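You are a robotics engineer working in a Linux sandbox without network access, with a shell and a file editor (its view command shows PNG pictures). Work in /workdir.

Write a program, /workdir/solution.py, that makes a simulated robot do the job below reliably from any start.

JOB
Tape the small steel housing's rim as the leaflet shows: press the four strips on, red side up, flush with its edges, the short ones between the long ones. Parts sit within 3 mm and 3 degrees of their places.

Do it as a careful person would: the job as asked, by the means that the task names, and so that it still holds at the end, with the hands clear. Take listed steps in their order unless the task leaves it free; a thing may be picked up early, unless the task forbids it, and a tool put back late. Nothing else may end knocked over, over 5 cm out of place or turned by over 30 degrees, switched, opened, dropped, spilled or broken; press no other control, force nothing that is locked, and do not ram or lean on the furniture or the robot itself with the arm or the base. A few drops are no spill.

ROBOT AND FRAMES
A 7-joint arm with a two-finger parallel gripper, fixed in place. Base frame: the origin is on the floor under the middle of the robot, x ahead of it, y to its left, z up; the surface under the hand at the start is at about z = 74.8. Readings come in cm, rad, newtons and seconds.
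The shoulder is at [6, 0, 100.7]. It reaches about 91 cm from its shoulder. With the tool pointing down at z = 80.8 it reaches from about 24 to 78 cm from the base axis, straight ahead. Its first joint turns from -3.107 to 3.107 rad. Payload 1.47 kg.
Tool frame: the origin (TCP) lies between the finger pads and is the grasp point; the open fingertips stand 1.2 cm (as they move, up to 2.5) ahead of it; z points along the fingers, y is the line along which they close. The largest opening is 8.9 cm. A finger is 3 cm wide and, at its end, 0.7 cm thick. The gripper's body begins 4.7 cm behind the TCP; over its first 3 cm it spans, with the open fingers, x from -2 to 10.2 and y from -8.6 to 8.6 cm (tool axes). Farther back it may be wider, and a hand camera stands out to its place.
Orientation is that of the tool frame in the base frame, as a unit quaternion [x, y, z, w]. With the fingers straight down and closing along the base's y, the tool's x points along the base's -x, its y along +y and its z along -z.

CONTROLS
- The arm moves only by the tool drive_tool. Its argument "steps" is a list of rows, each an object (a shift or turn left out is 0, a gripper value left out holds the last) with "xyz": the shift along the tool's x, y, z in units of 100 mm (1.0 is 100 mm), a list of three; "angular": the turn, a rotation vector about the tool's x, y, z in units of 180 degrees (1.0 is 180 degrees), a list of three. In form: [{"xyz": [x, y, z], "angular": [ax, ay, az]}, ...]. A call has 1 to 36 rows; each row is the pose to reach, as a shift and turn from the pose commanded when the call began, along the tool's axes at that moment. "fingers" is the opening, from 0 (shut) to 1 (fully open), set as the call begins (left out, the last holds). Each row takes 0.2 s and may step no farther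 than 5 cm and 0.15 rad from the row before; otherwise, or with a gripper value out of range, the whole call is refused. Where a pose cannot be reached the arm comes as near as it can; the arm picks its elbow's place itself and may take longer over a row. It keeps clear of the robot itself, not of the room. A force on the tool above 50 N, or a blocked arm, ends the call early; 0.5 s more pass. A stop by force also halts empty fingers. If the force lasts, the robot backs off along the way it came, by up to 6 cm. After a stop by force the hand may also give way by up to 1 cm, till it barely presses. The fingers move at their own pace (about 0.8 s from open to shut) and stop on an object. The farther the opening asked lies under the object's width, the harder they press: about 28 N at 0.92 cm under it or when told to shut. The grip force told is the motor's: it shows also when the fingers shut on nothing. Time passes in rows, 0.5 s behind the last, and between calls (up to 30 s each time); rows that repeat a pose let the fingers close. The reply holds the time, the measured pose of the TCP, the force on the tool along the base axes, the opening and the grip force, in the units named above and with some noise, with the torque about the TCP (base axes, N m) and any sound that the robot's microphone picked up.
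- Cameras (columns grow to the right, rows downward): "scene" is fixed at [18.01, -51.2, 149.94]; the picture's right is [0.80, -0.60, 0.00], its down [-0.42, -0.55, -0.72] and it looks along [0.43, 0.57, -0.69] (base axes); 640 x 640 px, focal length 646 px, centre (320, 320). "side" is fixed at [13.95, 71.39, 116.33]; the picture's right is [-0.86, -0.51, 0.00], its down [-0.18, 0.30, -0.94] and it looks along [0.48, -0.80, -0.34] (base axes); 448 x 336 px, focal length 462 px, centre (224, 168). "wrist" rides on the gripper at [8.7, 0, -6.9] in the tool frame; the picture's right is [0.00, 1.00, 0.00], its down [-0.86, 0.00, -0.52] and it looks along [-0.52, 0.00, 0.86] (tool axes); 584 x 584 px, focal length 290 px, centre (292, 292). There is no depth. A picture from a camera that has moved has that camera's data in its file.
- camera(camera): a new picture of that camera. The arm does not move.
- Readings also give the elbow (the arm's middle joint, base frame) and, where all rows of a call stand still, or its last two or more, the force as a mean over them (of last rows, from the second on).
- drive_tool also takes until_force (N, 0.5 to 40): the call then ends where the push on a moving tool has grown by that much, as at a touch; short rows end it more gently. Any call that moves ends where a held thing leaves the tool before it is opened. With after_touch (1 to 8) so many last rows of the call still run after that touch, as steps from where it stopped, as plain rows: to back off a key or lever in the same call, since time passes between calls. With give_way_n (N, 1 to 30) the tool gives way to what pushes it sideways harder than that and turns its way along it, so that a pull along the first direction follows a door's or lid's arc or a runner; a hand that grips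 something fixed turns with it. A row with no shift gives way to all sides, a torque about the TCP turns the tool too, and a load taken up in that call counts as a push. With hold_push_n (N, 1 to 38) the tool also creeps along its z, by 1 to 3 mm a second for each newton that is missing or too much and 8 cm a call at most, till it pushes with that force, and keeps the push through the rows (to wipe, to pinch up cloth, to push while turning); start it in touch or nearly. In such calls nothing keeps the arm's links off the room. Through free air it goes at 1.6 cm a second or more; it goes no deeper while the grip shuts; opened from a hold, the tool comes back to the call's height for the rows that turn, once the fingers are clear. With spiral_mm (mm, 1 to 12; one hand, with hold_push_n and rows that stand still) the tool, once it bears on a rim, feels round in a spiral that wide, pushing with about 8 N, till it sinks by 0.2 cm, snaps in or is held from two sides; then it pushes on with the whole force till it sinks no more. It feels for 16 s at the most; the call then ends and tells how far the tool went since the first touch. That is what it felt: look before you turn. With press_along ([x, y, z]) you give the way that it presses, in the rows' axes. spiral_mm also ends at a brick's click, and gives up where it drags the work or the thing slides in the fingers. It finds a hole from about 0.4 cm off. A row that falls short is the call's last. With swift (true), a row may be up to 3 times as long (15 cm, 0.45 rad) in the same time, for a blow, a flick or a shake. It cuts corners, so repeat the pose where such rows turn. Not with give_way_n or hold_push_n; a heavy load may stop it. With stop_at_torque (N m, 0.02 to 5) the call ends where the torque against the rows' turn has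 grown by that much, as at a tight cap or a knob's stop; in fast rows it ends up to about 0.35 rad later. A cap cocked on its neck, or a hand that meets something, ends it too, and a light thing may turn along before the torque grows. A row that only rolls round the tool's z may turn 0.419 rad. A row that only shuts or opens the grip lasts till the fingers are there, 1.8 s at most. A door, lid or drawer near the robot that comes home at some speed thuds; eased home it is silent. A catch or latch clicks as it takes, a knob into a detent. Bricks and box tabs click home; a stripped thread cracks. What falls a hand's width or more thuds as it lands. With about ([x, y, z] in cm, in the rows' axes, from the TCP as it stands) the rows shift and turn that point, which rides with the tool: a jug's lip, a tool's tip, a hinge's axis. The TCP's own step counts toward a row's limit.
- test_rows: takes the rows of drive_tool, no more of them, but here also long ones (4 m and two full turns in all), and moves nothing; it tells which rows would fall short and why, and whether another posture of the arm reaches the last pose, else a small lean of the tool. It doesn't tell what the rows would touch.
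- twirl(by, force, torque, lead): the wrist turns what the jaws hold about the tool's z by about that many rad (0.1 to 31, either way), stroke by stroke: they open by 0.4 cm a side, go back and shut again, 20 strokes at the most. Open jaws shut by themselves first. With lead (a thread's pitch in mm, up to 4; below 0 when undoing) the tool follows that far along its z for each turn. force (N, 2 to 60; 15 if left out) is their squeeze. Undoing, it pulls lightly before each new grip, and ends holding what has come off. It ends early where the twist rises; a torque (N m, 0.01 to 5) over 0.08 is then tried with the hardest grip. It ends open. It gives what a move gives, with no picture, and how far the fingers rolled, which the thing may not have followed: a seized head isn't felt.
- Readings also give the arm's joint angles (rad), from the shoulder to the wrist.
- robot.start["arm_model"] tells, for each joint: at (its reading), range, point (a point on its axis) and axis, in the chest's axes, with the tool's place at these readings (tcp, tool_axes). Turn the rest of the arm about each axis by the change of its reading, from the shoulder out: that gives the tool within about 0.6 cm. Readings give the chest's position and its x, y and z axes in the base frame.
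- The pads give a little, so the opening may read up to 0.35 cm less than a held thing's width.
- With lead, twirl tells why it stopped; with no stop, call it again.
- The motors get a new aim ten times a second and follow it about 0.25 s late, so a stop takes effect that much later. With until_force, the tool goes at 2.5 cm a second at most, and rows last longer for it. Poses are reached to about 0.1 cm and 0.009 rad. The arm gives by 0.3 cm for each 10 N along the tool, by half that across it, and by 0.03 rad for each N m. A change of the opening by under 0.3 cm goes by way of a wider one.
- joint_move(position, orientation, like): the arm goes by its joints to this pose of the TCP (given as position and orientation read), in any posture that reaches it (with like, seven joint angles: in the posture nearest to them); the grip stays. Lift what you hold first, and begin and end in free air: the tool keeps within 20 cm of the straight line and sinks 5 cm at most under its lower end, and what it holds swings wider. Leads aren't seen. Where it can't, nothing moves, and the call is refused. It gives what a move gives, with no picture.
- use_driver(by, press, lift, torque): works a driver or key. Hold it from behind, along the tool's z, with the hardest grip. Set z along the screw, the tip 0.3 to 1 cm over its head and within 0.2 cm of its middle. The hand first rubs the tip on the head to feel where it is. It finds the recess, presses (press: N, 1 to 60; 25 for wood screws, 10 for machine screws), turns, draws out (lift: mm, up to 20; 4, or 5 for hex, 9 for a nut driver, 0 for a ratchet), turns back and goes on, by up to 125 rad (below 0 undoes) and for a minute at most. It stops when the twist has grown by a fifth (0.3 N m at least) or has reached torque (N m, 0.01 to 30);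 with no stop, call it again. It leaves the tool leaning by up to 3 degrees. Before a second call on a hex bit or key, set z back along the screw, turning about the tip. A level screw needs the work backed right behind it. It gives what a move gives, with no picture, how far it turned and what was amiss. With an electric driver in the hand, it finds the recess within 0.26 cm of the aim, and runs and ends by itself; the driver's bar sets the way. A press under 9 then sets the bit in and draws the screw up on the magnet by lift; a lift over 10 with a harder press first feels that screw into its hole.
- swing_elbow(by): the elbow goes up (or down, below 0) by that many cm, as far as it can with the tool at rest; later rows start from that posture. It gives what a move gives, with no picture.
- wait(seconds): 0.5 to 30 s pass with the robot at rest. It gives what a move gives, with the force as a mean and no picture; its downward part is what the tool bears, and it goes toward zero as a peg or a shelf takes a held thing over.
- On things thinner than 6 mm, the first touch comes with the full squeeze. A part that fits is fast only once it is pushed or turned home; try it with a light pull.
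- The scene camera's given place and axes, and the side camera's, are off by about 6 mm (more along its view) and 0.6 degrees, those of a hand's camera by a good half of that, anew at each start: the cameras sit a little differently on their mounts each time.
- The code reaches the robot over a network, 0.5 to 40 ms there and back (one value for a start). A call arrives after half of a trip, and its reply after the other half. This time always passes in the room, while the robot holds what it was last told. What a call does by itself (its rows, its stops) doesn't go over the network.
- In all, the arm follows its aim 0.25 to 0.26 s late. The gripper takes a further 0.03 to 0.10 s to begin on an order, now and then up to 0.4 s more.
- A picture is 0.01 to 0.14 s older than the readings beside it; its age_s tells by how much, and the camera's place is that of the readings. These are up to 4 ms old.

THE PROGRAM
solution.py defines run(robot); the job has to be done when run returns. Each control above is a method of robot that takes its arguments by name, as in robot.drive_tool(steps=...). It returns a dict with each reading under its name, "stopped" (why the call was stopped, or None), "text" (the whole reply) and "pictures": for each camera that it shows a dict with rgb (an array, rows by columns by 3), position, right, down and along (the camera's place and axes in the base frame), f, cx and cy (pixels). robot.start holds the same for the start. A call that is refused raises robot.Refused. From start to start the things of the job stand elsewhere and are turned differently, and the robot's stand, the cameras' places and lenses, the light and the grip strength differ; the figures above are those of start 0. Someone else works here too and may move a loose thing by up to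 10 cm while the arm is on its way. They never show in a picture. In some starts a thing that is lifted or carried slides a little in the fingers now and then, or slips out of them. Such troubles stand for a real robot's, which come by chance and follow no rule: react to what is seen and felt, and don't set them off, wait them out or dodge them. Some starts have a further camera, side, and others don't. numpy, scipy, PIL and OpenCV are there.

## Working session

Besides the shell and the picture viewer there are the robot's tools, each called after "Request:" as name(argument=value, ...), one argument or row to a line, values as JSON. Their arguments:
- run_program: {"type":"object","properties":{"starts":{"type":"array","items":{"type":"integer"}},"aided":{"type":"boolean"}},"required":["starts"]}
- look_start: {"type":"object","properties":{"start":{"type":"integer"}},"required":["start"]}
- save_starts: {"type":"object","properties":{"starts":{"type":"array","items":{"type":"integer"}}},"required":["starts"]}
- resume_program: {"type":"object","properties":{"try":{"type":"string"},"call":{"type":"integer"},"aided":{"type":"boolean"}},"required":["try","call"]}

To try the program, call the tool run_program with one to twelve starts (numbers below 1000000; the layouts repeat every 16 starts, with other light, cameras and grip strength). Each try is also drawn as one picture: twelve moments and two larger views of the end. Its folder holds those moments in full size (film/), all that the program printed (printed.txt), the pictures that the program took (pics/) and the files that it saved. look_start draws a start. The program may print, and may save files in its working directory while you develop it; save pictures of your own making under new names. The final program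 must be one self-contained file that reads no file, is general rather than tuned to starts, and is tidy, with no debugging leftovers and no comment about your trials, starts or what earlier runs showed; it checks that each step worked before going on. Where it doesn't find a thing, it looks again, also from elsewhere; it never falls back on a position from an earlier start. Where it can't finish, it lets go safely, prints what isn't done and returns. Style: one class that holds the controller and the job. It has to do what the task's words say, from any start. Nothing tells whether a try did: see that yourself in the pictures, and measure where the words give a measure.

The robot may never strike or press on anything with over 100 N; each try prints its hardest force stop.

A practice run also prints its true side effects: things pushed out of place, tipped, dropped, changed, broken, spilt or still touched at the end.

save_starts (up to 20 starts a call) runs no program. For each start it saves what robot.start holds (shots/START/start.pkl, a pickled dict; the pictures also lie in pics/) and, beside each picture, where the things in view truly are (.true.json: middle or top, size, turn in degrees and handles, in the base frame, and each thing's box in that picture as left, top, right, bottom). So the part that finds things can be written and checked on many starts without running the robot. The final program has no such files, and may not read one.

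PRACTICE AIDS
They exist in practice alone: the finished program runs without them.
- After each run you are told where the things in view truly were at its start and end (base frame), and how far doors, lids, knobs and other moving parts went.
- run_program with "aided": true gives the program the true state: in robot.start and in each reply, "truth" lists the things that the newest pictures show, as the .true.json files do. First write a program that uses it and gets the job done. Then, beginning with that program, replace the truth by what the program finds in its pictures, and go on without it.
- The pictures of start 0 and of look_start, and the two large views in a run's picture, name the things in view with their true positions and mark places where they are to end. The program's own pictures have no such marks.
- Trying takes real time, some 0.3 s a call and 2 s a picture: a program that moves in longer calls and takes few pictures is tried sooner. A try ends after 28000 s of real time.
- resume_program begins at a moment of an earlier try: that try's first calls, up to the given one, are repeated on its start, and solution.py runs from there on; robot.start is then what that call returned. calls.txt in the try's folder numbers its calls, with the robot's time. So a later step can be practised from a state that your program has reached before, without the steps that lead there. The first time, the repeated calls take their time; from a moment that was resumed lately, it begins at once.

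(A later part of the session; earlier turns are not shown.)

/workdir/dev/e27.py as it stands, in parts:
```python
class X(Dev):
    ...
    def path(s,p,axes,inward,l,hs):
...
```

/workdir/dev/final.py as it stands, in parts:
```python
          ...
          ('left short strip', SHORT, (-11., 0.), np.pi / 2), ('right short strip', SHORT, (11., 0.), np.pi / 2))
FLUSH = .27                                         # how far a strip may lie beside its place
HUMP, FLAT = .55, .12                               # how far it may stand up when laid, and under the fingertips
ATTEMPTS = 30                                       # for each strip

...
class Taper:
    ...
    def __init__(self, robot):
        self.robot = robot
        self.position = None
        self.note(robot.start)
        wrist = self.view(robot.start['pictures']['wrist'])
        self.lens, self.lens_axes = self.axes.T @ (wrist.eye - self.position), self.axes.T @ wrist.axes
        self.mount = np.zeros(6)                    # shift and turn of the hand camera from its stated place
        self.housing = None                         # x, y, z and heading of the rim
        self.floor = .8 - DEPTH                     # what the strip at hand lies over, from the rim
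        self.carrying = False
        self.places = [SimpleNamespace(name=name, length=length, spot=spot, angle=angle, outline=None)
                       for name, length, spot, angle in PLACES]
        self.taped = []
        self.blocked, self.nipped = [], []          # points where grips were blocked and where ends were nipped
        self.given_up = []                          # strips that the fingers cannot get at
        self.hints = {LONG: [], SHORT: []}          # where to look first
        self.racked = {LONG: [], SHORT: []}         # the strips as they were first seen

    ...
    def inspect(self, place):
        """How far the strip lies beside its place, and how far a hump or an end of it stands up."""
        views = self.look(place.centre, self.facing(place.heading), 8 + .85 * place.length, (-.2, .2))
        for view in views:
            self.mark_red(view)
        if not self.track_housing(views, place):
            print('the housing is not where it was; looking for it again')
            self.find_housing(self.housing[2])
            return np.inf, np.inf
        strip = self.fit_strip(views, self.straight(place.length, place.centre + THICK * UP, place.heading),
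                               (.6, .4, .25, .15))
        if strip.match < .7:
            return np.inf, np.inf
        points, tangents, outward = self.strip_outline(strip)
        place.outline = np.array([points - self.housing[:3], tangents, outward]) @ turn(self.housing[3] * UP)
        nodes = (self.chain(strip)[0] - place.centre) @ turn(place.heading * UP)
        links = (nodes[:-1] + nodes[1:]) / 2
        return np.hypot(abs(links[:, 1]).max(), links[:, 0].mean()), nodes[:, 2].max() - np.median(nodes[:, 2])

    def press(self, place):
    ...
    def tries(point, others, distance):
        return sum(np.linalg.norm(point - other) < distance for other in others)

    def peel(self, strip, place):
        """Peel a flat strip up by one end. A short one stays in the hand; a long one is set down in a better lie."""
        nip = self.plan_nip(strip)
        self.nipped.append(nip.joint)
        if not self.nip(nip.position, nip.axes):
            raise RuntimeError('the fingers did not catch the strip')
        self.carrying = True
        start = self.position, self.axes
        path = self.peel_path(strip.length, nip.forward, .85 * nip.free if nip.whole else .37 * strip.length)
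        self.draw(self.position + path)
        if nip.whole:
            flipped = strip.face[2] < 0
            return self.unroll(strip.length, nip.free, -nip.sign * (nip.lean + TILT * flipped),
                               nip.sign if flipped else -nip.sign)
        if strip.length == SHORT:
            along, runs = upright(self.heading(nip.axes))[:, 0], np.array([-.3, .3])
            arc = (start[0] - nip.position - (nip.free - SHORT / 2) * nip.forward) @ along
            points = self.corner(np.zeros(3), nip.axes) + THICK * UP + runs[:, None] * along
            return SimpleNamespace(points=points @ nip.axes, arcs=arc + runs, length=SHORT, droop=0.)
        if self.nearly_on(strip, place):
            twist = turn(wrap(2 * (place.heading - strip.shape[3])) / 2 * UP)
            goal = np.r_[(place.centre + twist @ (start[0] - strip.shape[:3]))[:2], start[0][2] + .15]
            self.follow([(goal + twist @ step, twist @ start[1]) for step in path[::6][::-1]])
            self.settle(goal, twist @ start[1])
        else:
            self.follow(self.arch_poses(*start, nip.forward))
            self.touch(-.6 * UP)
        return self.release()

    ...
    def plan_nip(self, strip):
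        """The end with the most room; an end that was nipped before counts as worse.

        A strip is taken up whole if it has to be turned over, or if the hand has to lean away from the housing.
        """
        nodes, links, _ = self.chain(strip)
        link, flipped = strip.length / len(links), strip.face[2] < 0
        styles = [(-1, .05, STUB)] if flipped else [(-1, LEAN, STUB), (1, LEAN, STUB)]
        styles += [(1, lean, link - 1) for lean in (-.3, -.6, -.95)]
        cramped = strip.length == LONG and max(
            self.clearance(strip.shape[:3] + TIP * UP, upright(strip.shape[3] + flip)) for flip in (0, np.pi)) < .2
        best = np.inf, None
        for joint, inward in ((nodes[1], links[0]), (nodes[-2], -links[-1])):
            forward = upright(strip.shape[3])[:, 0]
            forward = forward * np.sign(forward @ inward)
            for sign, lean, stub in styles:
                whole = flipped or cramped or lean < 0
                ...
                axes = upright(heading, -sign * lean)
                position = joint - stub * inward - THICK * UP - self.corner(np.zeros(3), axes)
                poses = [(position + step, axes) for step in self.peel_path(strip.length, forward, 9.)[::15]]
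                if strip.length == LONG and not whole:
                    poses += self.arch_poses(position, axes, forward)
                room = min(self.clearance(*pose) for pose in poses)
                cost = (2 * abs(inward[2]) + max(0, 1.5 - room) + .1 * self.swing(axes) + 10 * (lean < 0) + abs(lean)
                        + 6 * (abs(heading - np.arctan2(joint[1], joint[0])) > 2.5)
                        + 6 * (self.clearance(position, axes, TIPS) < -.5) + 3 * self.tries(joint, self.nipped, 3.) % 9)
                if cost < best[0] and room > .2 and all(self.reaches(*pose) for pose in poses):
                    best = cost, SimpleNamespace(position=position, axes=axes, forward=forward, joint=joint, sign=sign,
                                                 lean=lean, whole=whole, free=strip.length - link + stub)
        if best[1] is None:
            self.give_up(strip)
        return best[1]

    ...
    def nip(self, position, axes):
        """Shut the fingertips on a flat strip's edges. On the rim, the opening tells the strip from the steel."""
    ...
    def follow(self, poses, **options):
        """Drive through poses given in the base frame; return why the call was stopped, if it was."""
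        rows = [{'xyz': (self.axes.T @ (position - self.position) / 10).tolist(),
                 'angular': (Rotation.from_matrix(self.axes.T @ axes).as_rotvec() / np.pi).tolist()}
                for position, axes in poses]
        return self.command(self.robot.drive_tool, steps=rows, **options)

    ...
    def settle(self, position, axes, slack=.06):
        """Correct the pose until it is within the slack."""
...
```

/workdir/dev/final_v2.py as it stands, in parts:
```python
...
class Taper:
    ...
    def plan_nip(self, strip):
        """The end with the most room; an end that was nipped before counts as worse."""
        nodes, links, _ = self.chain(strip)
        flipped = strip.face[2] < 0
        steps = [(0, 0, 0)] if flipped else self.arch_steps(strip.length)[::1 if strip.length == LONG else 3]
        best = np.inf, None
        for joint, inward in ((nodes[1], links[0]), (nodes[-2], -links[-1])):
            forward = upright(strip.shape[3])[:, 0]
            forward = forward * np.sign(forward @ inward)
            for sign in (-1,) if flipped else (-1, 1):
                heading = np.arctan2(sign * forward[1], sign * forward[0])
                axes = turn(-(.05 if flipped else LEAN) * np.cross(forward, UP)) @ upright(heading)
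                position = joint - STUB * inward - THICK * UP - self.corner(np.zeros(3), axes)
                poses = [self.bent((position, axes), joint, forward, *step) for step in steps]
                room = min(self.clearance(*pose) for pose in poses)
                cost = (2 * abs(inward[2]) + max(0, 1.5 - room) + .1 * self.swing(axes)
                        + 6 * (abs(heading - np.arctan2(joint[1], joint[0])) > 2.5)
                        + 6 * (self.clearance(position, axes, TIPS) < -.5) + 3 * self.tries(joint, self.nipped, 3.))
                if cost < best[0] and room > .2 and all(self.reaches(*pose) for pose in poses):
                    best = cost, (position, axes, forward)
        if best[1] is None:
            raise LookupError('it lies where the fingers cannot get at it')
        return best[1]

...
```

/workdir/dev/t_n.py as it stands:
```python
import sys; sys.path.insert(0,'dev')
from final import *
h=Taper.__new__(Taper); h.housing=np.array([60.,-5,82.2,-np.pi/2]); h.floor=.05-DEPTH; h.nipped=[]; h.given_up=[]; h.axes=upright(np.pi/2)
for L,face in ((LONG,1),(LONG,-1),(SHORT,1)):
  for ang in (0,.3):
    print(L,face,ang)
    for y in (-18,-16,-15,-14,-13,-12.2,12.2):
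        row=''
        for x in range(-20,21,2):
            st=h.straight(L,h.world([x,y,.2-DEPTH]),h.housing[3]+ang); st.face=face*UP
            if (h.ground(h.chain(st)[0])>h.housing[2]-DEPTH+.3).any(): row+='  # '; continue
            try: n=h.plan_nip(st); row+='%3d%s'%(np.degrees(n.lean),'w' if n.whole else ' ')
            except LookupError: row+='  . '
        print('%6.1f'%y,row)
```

```bash
cd /workdir; python - <<'EOF'
s=open('dev/final.py').read()
def rep(a,b,n=1):
    global s
    assert s.count(a)==n,(s.count(a),a)
    s=s.replace(a,b)
rep("""FLUSH = .27                                         # how far a strip may lie beside its place
HUMP, FLAT = .55, .12                               # how far it may stand up when laid, and under the fingertips
ATTEMPTS = 30 ""","""FLUSH = .25                                         # how far a strip may lie beside its place
HUMP, FLAT = .2, .12                                # how uneven it may look, and how uneven it may feel when pressed
ATTEMPTS = 40 """)
rep('''"""How far the strip lies beside its place, and how far a hump or an end of it stands up."""''','''"""How far the strip lies beside its place, and how high a hump in it stands."""''')
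rep("""                               (.6, .4, .25, .15))
        if strip.match < .7:
""","""                               (1.3, .7, .3, .15))
        if strip.match < .75 or not any(strip.ends):
""")
rep("""        links = (nodes[:-1] + nodes[1:]) / 2
        return np.hypot(abs(links[:, 1]).max(), links[:, 0].mean()), nodes[:, 2].max() - np.median(nodes[:, 2])
""","""        middles, joints = (nodes[:-1] + nodes[1:]) / 2, nodes[1:-1, 2]
        return np.hypot(abs(middles[:, 1]).max(), middles[:, 0].mean()), joints.max() - np.median(joints)
""")
rep("""# points where grips were blocked and where ends were nipped""","""# points where grips were blocked, and the end last nipped""")
rep("self.nipped.append(nip.joint)","self.nipped = [nip.joint]")
rep("3 * self.tries(joint, self.nipped, 3.) % 9)","3 * self.tries(joint, self.nipped, 3.))")
rep("an end that was nipped before counts as worse","the one that was nipped last counts as worse")
rep("styles += [(1, lean, link - 1) for lean in (-.3, -.6, -.95)]","styles += [(1, -.3, link - 1), (1, -.6, link - 1), (1, -.95, link - 1), (1, -1.1, link - .6)]")
rep("""            self.follow([(goal + twist @ step, twist @ start[1]) for step in path[::6][::-1]])
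            self.settle(goal, twist @ start[1])
""","""            if not self.follow([(goal + twist @ step, twist @ start[1]) for step in path[::6][::-1]], until_force=5.):
                self.settle(goal, twist @ start[1])
""")
open('dev/final.py','w').write(s)
EOF
sed -i 's/for ang in (0,.3)/for ang in (0,)/; s/range(-20,21,2)/range(-8,9,1)/' dev/t_n.py; python dev/t_n.py; awk 'length>120' dev/final.py
```

```text
23.8 1 0
 -18.0  14  14  14  14  14  14  14  14  14  14  14  14  14  14  14  14  14 
 -16.0  14  14  14  14  14  14  14  14  14  14  14  14  14  14  14  14  14 
 -15.0  14w 14w 14w-17w-17w-17w-34w-34w-54w-34w-34w-17w-17w-17w 14w 14w 14w
 -14.0  14w 14w-17w-17w-17w-34w-34w-34w-54w-34w-34w-34w-17w-17w-17w 14w 14w
 -13.0  14w 14w-17w-34w-34w-34w-54w-34w  . -34w-54w-34w-34w-34w-17w 14w 14w
 -12.2  14w 14w-17w-34w-34w-34w-54w  .   .   . -54w-34w-34w-34w-17w 14w 14w
  12.2   .   .   .   .   .   .   .   .   .   .   .   .   .   .   .   .   . 
23.8 -1 0
 -18.0   2w  2w  2w  2w  2w  2w  2w  2w  2w  2w  2w  2w  2w  2w  2w  2w  2w
 -16.0   2w  2w  2w  2w  2w  2w  2w  2w  2w  2w  2w  2w  2w  2w  2w  2w  2w
 -15.0   2w  2w  2w  2w  2w-17w-34w-34w-54w-34w-34w-17w  2w  2w  2w  2w  2w
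 -14.0   2w  2w  2w  2w-17w-34w-34w-34w-54w-34w-34w-34w-17w  2w  2w  2w  2w
 -13.0   2w  2w  2w  2w-34w-34w-54w-34w  . -34w-54w-34w-34w  2w  2w  2w  2w
 -12.2   2w  2w  2w  2w-34w-34w-54w  .   .   . -54w-34w-34w  2w  2w  2w  2w
  12.2   .   .   .   .   .   .   .   .   .   .   .   .   .   .   .   .   . 
11.4 1 0
 -18.0  14  14  14  14  14  14  14  14  14  14  14  14  14  14  14  14  14 
 -16.0  14  14  14  14  14  14  14  14  14  14  14  14  14  14  14  14  14 
 -15.0 -34w-54w-54w-54w-63w  .   .   .   .   .   .   . -63w-54w-54w-34w-34w
 -14.0 -34w-54w-54w-54w-63w  .   .   .   .   .   .   . -63w-54w-54w-54w-34w
 -13.0 -34w-34w  .   .   .   .   .   .   .   .   .   .   .   .   . -34w-34w
 -12.2 -34w  .   .   .   .   .   .   .   .   .   .   .   .   .   .   . -34w
  12.2   .   .   .   .   .   .   .   .   .   .   .   .   .   .   .   .   . 
```

```bash
cd /workdir && ls dev && wc -l dev/final.py dev/spy.py && ls runs | tail -5
```

```text
core.py
core_v1.py
core_v2.py
core_v3.py
e1.py
e10.py
e11.py
e12.py
e13.py
e14.py
e15.py
e16.py
e17.py
e2.py
e20.py
e21.py
e22.py
e23.py
e24.py
e25.py
e26.py
e27.py
e28.py
e29.py
e3.py
e30.py
e31.py
e32.py
e33.py
e4.py
e5.py
e6.py
e7.py
e8.py
e9.py
final.py
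final_v1.py
final_v2.py
geo.py
lib.py
mk.sh
mont.py
qs.py
rep.py
s2.py
showf.py
skip.py
spy.py
sum.py
t_cal.py
t_cal2.py
t_cal3.py
t_cal4.py
t_dbg.py
t_f2.py
t_fall.py
t_find.py
t_fit.py
t_i.py
t_i2.py
t_n.py
t_off.py
t_p.py
t_res.py
t_res2.py
t_seg.py
t_spot.py
t_strip.py
t_trk.py
x1.py
x10.py
x11.py
x12.py
x13.py
x14.py
x15.py
x16.py
x17.py
x18.py
x19.py
x2.py
x3.py
x4.py
x5.py
x6.py
x7.py
x8.py
x9.py
 1206 dev/final.py
   90 dev/spy.py
 1296 total
090_start106
090_start107
090_start109
090_start110
090_start111
```

```bash
cd /workdir && sed -n 1,420p dev/final.py
```

```text
"""Tape the rim of the small steel housing: the two long foam strips, then the two short ones between them.

The hand camera finds the housing and the strips. Each strip is taken by its edges, laid on the rim, measured, and
pressed on from end to end once it lies flush. A strip that falls or lies askew is peeled up and laid again.
Lengths are in cm, angles in rad, forces in N. A heading is an angle about the vertical.
"""
from types import SimpleNamespace

import cv2
import numpy as np
from scipy.ndimage import map_coordinates
from scipy.optimize import least_squares
from scipy.spatial.transform import Rotation

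UP = np.array([0., 0., 1.])

# The work. The housing's frame is centred on its rim, with x along it and y away from the robot.
TABLE = 74.8                                        # rough height of the work surface
HALF, RIM = np.array([12., 8.]), 2.                 # half the housing's length and width; the width of its rim
DEPTH = 8.2                                         # from the rim down to the bench
LONG, SHORT, WIDE, THICK = 23.8, 11.4, 1.9, .2      # sizes of the strips
LINKS = {LONG: 7, SHORT: 5}                         # straight pieces that describe a bent strip
PLACES = (('near long strip', LONG, (0., -7.), 0.), ('far long strip', LONG, (0., 7.), 0.),
          ('left short strip', SHORT, (-11., 0.), np.pi / 2), ('right short strip', SHORT, (11., 0.), np.pi / 2))
FLUSH = .25                                         # how far a strip may lie beside its place
HUMP, FLAT = .2, .12                                # how uneven it may look, and how uneven it may feel when pressed
ATTEMPTS = 40                                       # for each strip

# The robot. HAND and TIPS are points on the outside of the gripper, in the tool frame.
SHOULDER = np.array([6., 0., 100.7])
TIP, PAD, SPAN = 2.5, 1.5, 8.9                      # fingertips ahead of the TCP; half a finger's width; full opening
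HAND = np.array([(x, y, z) for xs, ys, zs in (
    ((-1.6, 0, 1.6), (-2.8, 2.8), (0, -1.4)), ((-1.8, 1.8), (-4.5, -3, 3, 4.5), (-2.8,)),
    ((-1.8, 1.8), (-6.7, 6.7), (-4.2,)), ((-2.5, 0, 2.5), (-6.5, -3, 0, 3, 6.5), (-5.2, -8)),
    ((-5.5, 0, 5.5), (-6, 0, 6), (-10, -16, -22, -28)), ((5, 8, 10.4), (-2.8, 0, 2.8), (-4.7, -9)))
    for x in xs for y in ys for z in zs], float)
TIPS = np.array([(x, y, TIP) for x in (-PAD, 0, PAD) for y in (-2.3, -1, 1, 2.3)])

# Handling.
OPEN, SHUT, TIGHT = 3., 1.45, 1.2                   # openings to go round a strip, to grip it and to nip its end
DEEP = 1.4                                          # how far up the fingers a strip is gripped
OFFSET = 7.                                         # a strip gripped farther from its middle hangs too steeply to lay
STUB, SLACK = .8, 1.1                               # from a nip to the first bend; the shift that leaves an arch
LEAN, TILT = np.radians([15, 77])                   # of the hand, to nip an end and to turn a strip over
PRESS, HARD = 20., 35.                              # to press a strip on, and to flatten a hump in it


def turn(vector):
    """The rotation matrix of a rotation vector."""
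    return Rotation.from_rotvec(vector).as_matrix()


def upright(heading, pitch=0.):
    """Tool axes with the fingers down and x along the heading, then pitched about the line on which they close."""
    x = np.array([np.cos(heading), np.sin(heading), 0.])
    return np.column_stack([x, np.cross(x, UP), -UP]) @ turn([0., pitch, 0.])


def wrap(angle):
    return (angle + np.pi) % (2 * np.pi) - np.pi


class Taper:
    """The controller and the job. A RuntimeError is trouble worth another attempt; a LookupError is a dead end."""

    def __init__(self, robot):
        self.robot = robot
        self.position = None
        self.note(robot.start)
        wrist = self.view(robot.start['pictures']['wrist'])
        self.lens, self.lens_axes = self.axes.T @ (wrist.eye - self.position), self.axes.T @ wrist.axes
        self.mount = np.zeros(6)                    # shift and turn of the hand camera from its stated place
        self.housing = None                         # x, y, z and heading of the rim
        self.floor = .8 - DEPTH                     # what the strip at hand lies over, from the rim
        self.carrying = False
        self.places = [SimpleNamespace(name=name, length=length, spot=spot, angle=angle, outline=None)
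                       for name, length, spot, angle in PLACES]
        self.taped = []
        self.blocked, self.nipped = [], []          # points where grips were blocked, and the end last nipped
        self.given_up = []                          # strips that the fingers cannot get at
        self.hints = {LONG: [], SHORT: []}          # where to look first
        self.racked = {LONG: [], SHORT: []}         # the strips as they were first seen

    # ---- The job

    def run(self):
        left = list(self.places)
        try:
            self.fingers(OPEN)
            self.find_housing()
            for place in self.places:
                try:
                    self.tape(place)
                    left.remove(place)
                except LookupError as trouble:
                    print(f'{place.name}: {trouble}')
                    self.let_go()
                    self.find_housing(self.housing[2])
            self.rise(15)
        except (RuntimeError, LookupError) as trouble:
            print(f'stopped: {trouble}')
            self.retire()
        print('not done: ' + ', '.join(place.name for place in left) if left else 'all four strips are on')

    def tape(self, place):
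        """Lay a strip on its place, and press it until it lies flat."""
        self.lay(place)
        try:
            for _ in range(3):
                try:
                    felt = self.press(place)
                    if self.inspect(place)[1] < HUMP and felt < FLAT:
                        return
                    print(f'{place.name}: it does not lie flat; pressing again')
                except RuntimeError as trouble:
                    print(f'{place.name}: {trouble}; pressing again')
                    self.let_go()
            raise LookupError('it could not be pressed flat')
        finally:
            self.taped.append(place)

    def lay(self, place):
        """Fetch a strip from wherever it lies, until one lies flush on the place."""
        hints = self.hints[place.length]
        for _ in range(ATTEMPTS):
            try:
                strip = self.find_strip(place.length)
                hold = self.pick(strip, place)
                if hold is not None:
                    self.carry(hold, place)
                elif not self.nearly_on(strip, place):
                    continue
                hints[-1] = place.centre, place.heading, 12 + .8 * place.length
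                beside, above = self.inspect(place)
                if beside < FLUSH and above < HUMP:
                    hints.pop()
                    return
                print(f'{place.name}: it is not flush with the rim; laying it again')
            except RuntimeError as trouble:
                print(f'{place.name}: {trouble}; trying again')
                if self.carrying:
                    back = (self.before - self.position)[:2]
                    spot = self.position[:2] + back * min(1, 6 / (np.linalg.norm(back) + .01))
                    hints.append((np.r_[spot, self.housing[2] - 6], self.heading(self.axes), 34.))
                self.let_go()
        raise LookupError('too many attempts failed')

    def nearly_on(self, strip, place):
        """Whether a long strip lies red side up along its place, so that it only has to be shifted."""
        nodes = (self.chain(strip)[0] - place.centre) @ turn(place.heading * UP)
        return (strip.length == LONG and strip.face[2] > .9 and abs(nodes[:, 0].mean()) < 3.5
                and abs(nodes[:, 1]).max() < 1.2 and nodes[1:-1, 2].min() > -.5)

    def inspect(self, place):
        """How far the strip lies beside its place, and how high a hump in it stands."""
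        views = self.look(place.centre, self.facing(place.heading), 8 + .85 * place.length, (-.2, .2))
        for view in views:
            self.mark_red(view)
        if not self.track_housing(views, place):
            print('the housing is not where it was; looking for it again')
            self.find_housing(self.housing[2])
            return np.inf, np.inf
        strip = self.fit_strip(views, self.straight(place.length, place.centre + THICK * UP, place.heading),
                               (1.3, .7, .3, .15))
        if strip.match < .75 or not any(strip.ends):
            return np.inf, np.inf
        points, tangents, outward = self.strip_outline(strip)
        place.outline = np.array([points - self.housing[:3], tangents, outward]) @ turn(self.housing[3] * UP)
        nodes = (self.chain(strip)[0] - place.centre) @ turn(place.heading * UP)
        middles, joints = (nodes[:-1] + nodes[1:]) / 2, nodes[1:-1, 2]
        return np.hypot(abs(middles[:, 1]).max(), middles[:, 0].mean()), joints.max() - np.median(joints)

    def press(self, place):
        """Press the strip on with the fingertips, piece by piece from its middle; return how uneven it feels."""
        axes = upright(self.facing(place.heading))
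        count = LINKS[place.length]
        runs = (np.arange(count) - (count - 1) / 2) * place.length / count
        spots = [place.centre + run * axes[:, 0] + (TIP + THICK) * UP
                 for run in np.r_[runs[count // 2:], runs[count // 2 - 1::-1]]]
        heights = []
        self.fingers(.5)
        self.approach(spots[0] + 1.5 * UP, axes)
        for spot in spots:
            self.travel(spot + 1.3 * UP, axes)
            self.move(spot + .1 * UP, axes, step=.4)
            self.bear(PRESS)
            if self.position[2] > spot[2] + FLAT:
                self.bear(HARD)
            heights.append(self.position[2])
            self.travel(self.position + 1.6 * UP)
        self.fingers(OPEN)
        return max(heights) - np.median(heights)

    def let_go(self):
        """Set down whatever is still held, and open the fingers."""
        if self.carrying and self.holding():
            self.move(np.r_[self.position[:2], self.housing[2] - DEPTH], step=.25, until_force=4.)
        self.release()

    def retire(self):
        """Let go and lift the hand off the work."""
        try:
            self.let_go()
            self.move(self.position + max(0, TABLE + 25 - self.position[2]) * UP, step=1., until_force=10.)
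        except RuntimeError as trouble:
            print(f'the hand could not be lifted clear: {trouble}')

    # ---- Picking a strip up

    def pick(self, strip, place):
        """Take the strip and return how it is held, or only bring it into a better lie and return None."""
        arcs, spine = self.spine(strip)
        self.floor = -DEPTH + (.8 if self.local(spine)[:, 2].min() > .6 - DEPTH else .05)
        if strip.face[2] < .4:
            return self.topple(strip) if strip.face[2] > -.4 else self.peel(strip, place)
        for _ in range(4):
            grip = self.plan_grip(strip)
            if grip is None or (abs(grip.arc) > OFFSET - .3 and self.nearly_on(strip, place)):
                return self.peel(strip, place)
            hover = grip.position + (grip.depth + 1.5) * grip.up
            self.approach(hover, grip.axes, grip.up)
            self.touch(grip.position - grip.spare * grip.up - self.position, step=.15)
            if self.grip_depth(spine, self.position, self.axes) > max(.55, grip.depth - .35):
                break
            self.blocked.append(grip.point)
            self.travel(hover, step=1.)
        else:
            return self.peel(strip, place)
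        if not self.shut(SHUT):
            raise RuntimeError('the fingers did not catch the strip')
        self.carrying = True
        local = (spine - self.position) @ self.axes
        inside = np.flatnonzero((abs(local[:, 0]) < PAD) & (local[:, 2] < TIP) & (local[:, 2] > -1.5))
        sign = np.sign(local[inside[-1], 0] - local[inside[0], 0])
        inside = inside[::int(sign)]
        if not self.among(strip, self.racked[strip.length], .3):
            self.draw(self.position + np.arange(0, .35 * strip.length, .1)[:, None] * UP)
        offset = sign * arcs[inside].mean()
        if abs(offset) > OFFSET:
            return self.unroll(strip.length, strip.length / 2 + abs(offset) - 2.5, 0., np.sign(offset))
        return SimpleNamespace(points=local[inside] * [1, 0, 1], arcs=sign * arcs[inside], length=strip.length,
                               droop=.55)

    def plan_grip(self, strip):
        """The best grip across the strip's edges where there is room under it, or None."""
        arcs, spine = self.spine(strip)
        roll = strip.shape[4] * (abs(strip.shape[4]) > .15)
        plane = turn(strip.shape[3] * UP) @ turn([roll, 0, 0])
        bearing = np.arctan2(strip.shape[1], strip.shape[0])
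        best = np.inf, None
        for flip in (0., np.pi):
            for pitch in np.radians([0, -10, 10, -20, 20, -30, 30]):
                axes = plane @ upright(flip, pitch)
                if abs(self.heading(axes) - bearing) > 2.5:
                    continue
                for arc, point in zip(arcs[10:-10:5], spine[10:-10:5]):
                    position = point - TIP * axes[:, 2] - (DEEP - PAD * abs(np.sin(pitch))) * plane[:, 2]
                    lift = max(0, -self.clearance(position, axes, TIPS))
                    position = position + lift * plane[:, 2]
                    depth = self.grip_depth(spine, position, axes)
                    cost = (4 * max(0, DEEP - .15 - depth) + 2.5 * abs(arc) / strip.length + abs(pitch)
                            + 3 * (abs(arc) > OFFSET - .3) + .03 * self.swing(axes)
                            + self.tries(point, self.blocked, 1.2))
                    if (depth > .55 and cost < best[0] and self.reaches(position + 5 * UP, axes)
                            and self.clearance(position, axes) > .3):
                        best = cost, SimpleNamespace(
                            position=position, axes=axes, up=plane[:, 2], depth=depth, arc=arc, point=point,
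                            spare=min(.9, lift) * (self.local(point)[2] < -1))
        return best[1]

    @staticmethod
    def grip_depth(spine, position, axes):
        """How far up the pads the strip reaches."""
        local = (spine - position) @ axes
        depths = np.sort(TIP - local[(abs(local[:, 0]) < PAD) & (local[:, 2] > -1.5), 2])
        return depths[-8] if len(depths) >= 12 else 0.

    @staticmethod
    def tries(point, others, distance):
        return sum(np.linalg.norm(point - other) < distance for other in others)

    def peel(self, strip, place):
        """Peel a flat strip up by one end. A short one stays in the hand; a long one is set down in a better lie."""
        nip = self.plan_nip(strip)
        self.nipped = [nip.joint]
        if not self.nip(nip.position, nip.axes):
            raise RuntimeError('the fingers did not catch the strip')
        self.carrying = True
        start = self.position, self.axes
        path = self.peel_path(strip.length, nip.forward, .85 * nip.free if nip.whole else .37 * strip.length)
        self.draw(self.position + path)
        if nip.whole:
            flipped = strip.face[2] < 0
            return self.unroll(strip.length, nip.free, -nip.sign * (nip.lean + TILT * flipped),
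                               nip.sign if flipped else -nip.sign)
        if strip.length == SHORT:
            along, runs = upright(self.heading(nip.axes))[:, 0], np.array([-.3, .3])
            arc = (start[0] - nip.position - (nip.free - SHORT / 2) * nip.forward) @ along
            points = self.corner(np.zeros(3), nip.axes) + THICK * UP + runs[:, None] * along
            return SimpleNamespace(points=points @ nip.axes, arcs=arc + runs, length=SHORT, droop=0.)
        if self.nearly_on(strip, place):
            twist = turn(wrap(2 * (place.heading - strip.shape[3])) / 2 * UP)
            goal = np.r_[(place.centre + twist @ (start[0] - strip.shape[:3]))[:2], start[0][2] + .15]
            if not self.follow([(goal + twist @ step, twist @ start[1]) for step in path[::6][::-1]], until_force=5.):
                self.settle(goal, twist @ start[1])
        else:
            self.follow(self.arch_poses(*start, nip.forward))
            self.touch(-.6 * UP)
        return self.release()

    @staticmethod
    def peel_path(length, forward, height):
        """Short steps of a nipped end, up and inward, so that the strip is neither stretched nor pushed."""
        heights, radius = np.arange(0, height, .06)[:, None], .7 * length / LINKS[length]
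        return heights * UP + .6 * (np.hypot(heights, radius) - radius) * forward

    def arch_poses(self, position, axes, forward):
        """Poses that tilt a peeled end and set it down short of where it lay, so that the strip stands in an arch."""
        joint = self.corner(position, axes) + STUB * forward
        peak = self.peel_path(LONG, forward, .37 * LONG)[-1]
        run, height = peak @ forward, peak[2]
        steps = np.array([(run, height, 0), (run + .1, .9 * height, .65), (.7 * SLACK + .3 * run, .45 * height, .6),
                          (SLACK, .25, 0)])
        poses = []
        for before, after, count in zip(steps, steps[1:], (6, 3, 6)):
            for run, height, tilt in np.linspace(before, after, count + 1)[1:]:
                swing = turn(tilt * np.cross(forward, UP))
                poses.append((joint + run * forward + height * UP + swing @ (position - joint), swing @ axes))
        return poses

    def plan_nip(self, strip):
        """The end with the most room; the one that was nipped last counts as worse.

        A strip is taken up whole if it has to be turned over, or if the hand has to lean away from the housing.
        """
        nodes, links, _ = self.chain(strip)
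        link, flipped = strip.length / len(links), strip.face[2] < 0
        styles = [(-1, .05, STUB)] if flipped else [(-1, LEAN, STUB), (1, LEAN, STUB)]
        styles += [(1, -.3, link - 1), (1, -.6, link - 1), (1, -.95, link - 1), (1, -1.1, link - .6)]
        cramped = strip.length == LONG and max(
            self.clearance(strip.shape[:3] + TIP * UP, upright(strip.shape[3] + flip)) for flip in (0, np.pi)) < .2
        best = np.inf, None
        for joint, inward in ((nodes[1], links[0]), (nodes[-2], -links[-1])):
            forward = upright(strip.shape[3])[:, 0]
            forward = forward * np.sign(forward @ inward)
            for sign, lean, stub in styles:
                whole = flipped or cramped or lean < 0
                heading = np.arctan2(sign * forward[1], sign * forward[0])
                axes = upright(heading, -sign * lean)
                position = joint - stub * inward - THICK * UP - self.corner(np.zeros(3), axes)
                poses = [(position + step, axes) for step in self.peel_path(strip.length, forward, 9.)[::15]]
                if strip.length == LONG and not whole:
                    poses += self.arch_poses(position, axes, forward)
                room = min(self.clearance(*pose) for pose in poses)
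                cost = (2 * abs(inward[2]) + max(0, 1.5 - room) + .1 * self.swing(axes) + 10 * (lean < 0) + abs(lean)
                        + 6 * (abs(heading - np.arctan2(joint[1], joint[0])) > 2.5)
                        + 6 * (self.clearance(position, axes, TIPS) < -.5) + 3 * self.tries(joint, self.nipped, 3.))
                if cost < best[0] and room > .2 and all(self.reaches(*pose) for pose in poses):
                    best = cost, SimpleNamespace(position=position, axes=axes, forward=forward, joint=joint, sign=sign,
                                                 lean=lean, whole=whole, free=strip.length - link + stub)
        if best[1] is None:
            self.give_up(strip)
        return best[1]

    def give_up(self, strip):
        self.given_up.append(strip)
        raise LookupError('it lies where the fingers cannot get at it')

    def nip(self, position, axes):
        """Shut the fingertips on a flat strip's edges. On the rim, the opening tells the strip from the steel."""
        self.approach(position + 1.2 * UP, axes)
        self.settle(position + 1.2 * UP, axes, slack=.11)
        level = self.local(self.corner(position, axes))[2]
        if abs(level) > .5:
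            if not self.touch(-2.4 * UP, step=.15):
                self.move(position - .3 * UP, axes)
            return self.shut(TIGHT, give_way_n=1.)
        position = position - level * UP
        for _ in range(6):
            self.move(position, axes, step=.1, until_force=3.)
            caught = self.shut(TIGHT, give_way_n=1.)
            if caught and self.reply['width'] < (WIDE + RIM) / 2:
                return True
            position[2] = self.position[2] + (.08 if caught else -.08)
            self.fingers(OPEN)
        return False

    def draw(self, path):
        """Lift along a path of short steps, slowly enough for the glue to let go, and never lift the housing."""
        for _ in range(len(path) // 30 + 10):
            ahead = path[abs(path[:, 2] - self.position[2]).argmin():][:37]
            if len(ahead) < 4:
                return
            self.follow([(self.position + point - ahead[0], self.axes) for point in ahead[1:]], until_force=5.)
            if not self.holding():
                raise RuntimeError('the strip slipped out of the fingers')
            if self.reply['force'][2] < -4:
                break
        raise RuntimeError('the strip does not come off')

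    def topple(self, strip):
        """Roll a strip that stands on edge down under the fingertips: red side up, unless its bend is in the way."""
        heading = self.facing(self.station(strip, strip.length)[1])
        across = upright(heading)[:, 1]
        bulge = (strip.shape[:3] - self.chain(strip)[0][[0, -1]].mean(axis=0)) @ across
        way = across * np.sign(bulge if abs(bulge) > .8 else -strip.face @ across)
        top = strip.shape[:3] + (WIDE / 2 + TIP) * UP
        for axes in (upright(heading + swing) for swing in (0, np.pi / 2, -np.pi / 2)):
            if min(self.clearance(top + run * way - UP, axes) for run in (0, WIDE)) > .3 and self.reaches(top, axes):
                break
        else:
            self.give_up(strip)
        self.fingers(0.)
        self.approach(top + 1.2 * UP, axes)
        self.touch(-1.9 * UP)
        self.follow([(self.position + WIDE * (np.sin(angle) * way - (1 - np.cos(angle)) * UP), axes)
                     for angle in np.linspace(.1, 1.2, 16)], until_force=12.)
        return self.release()

    def unroll(self, length, free, pitch, sign):
```

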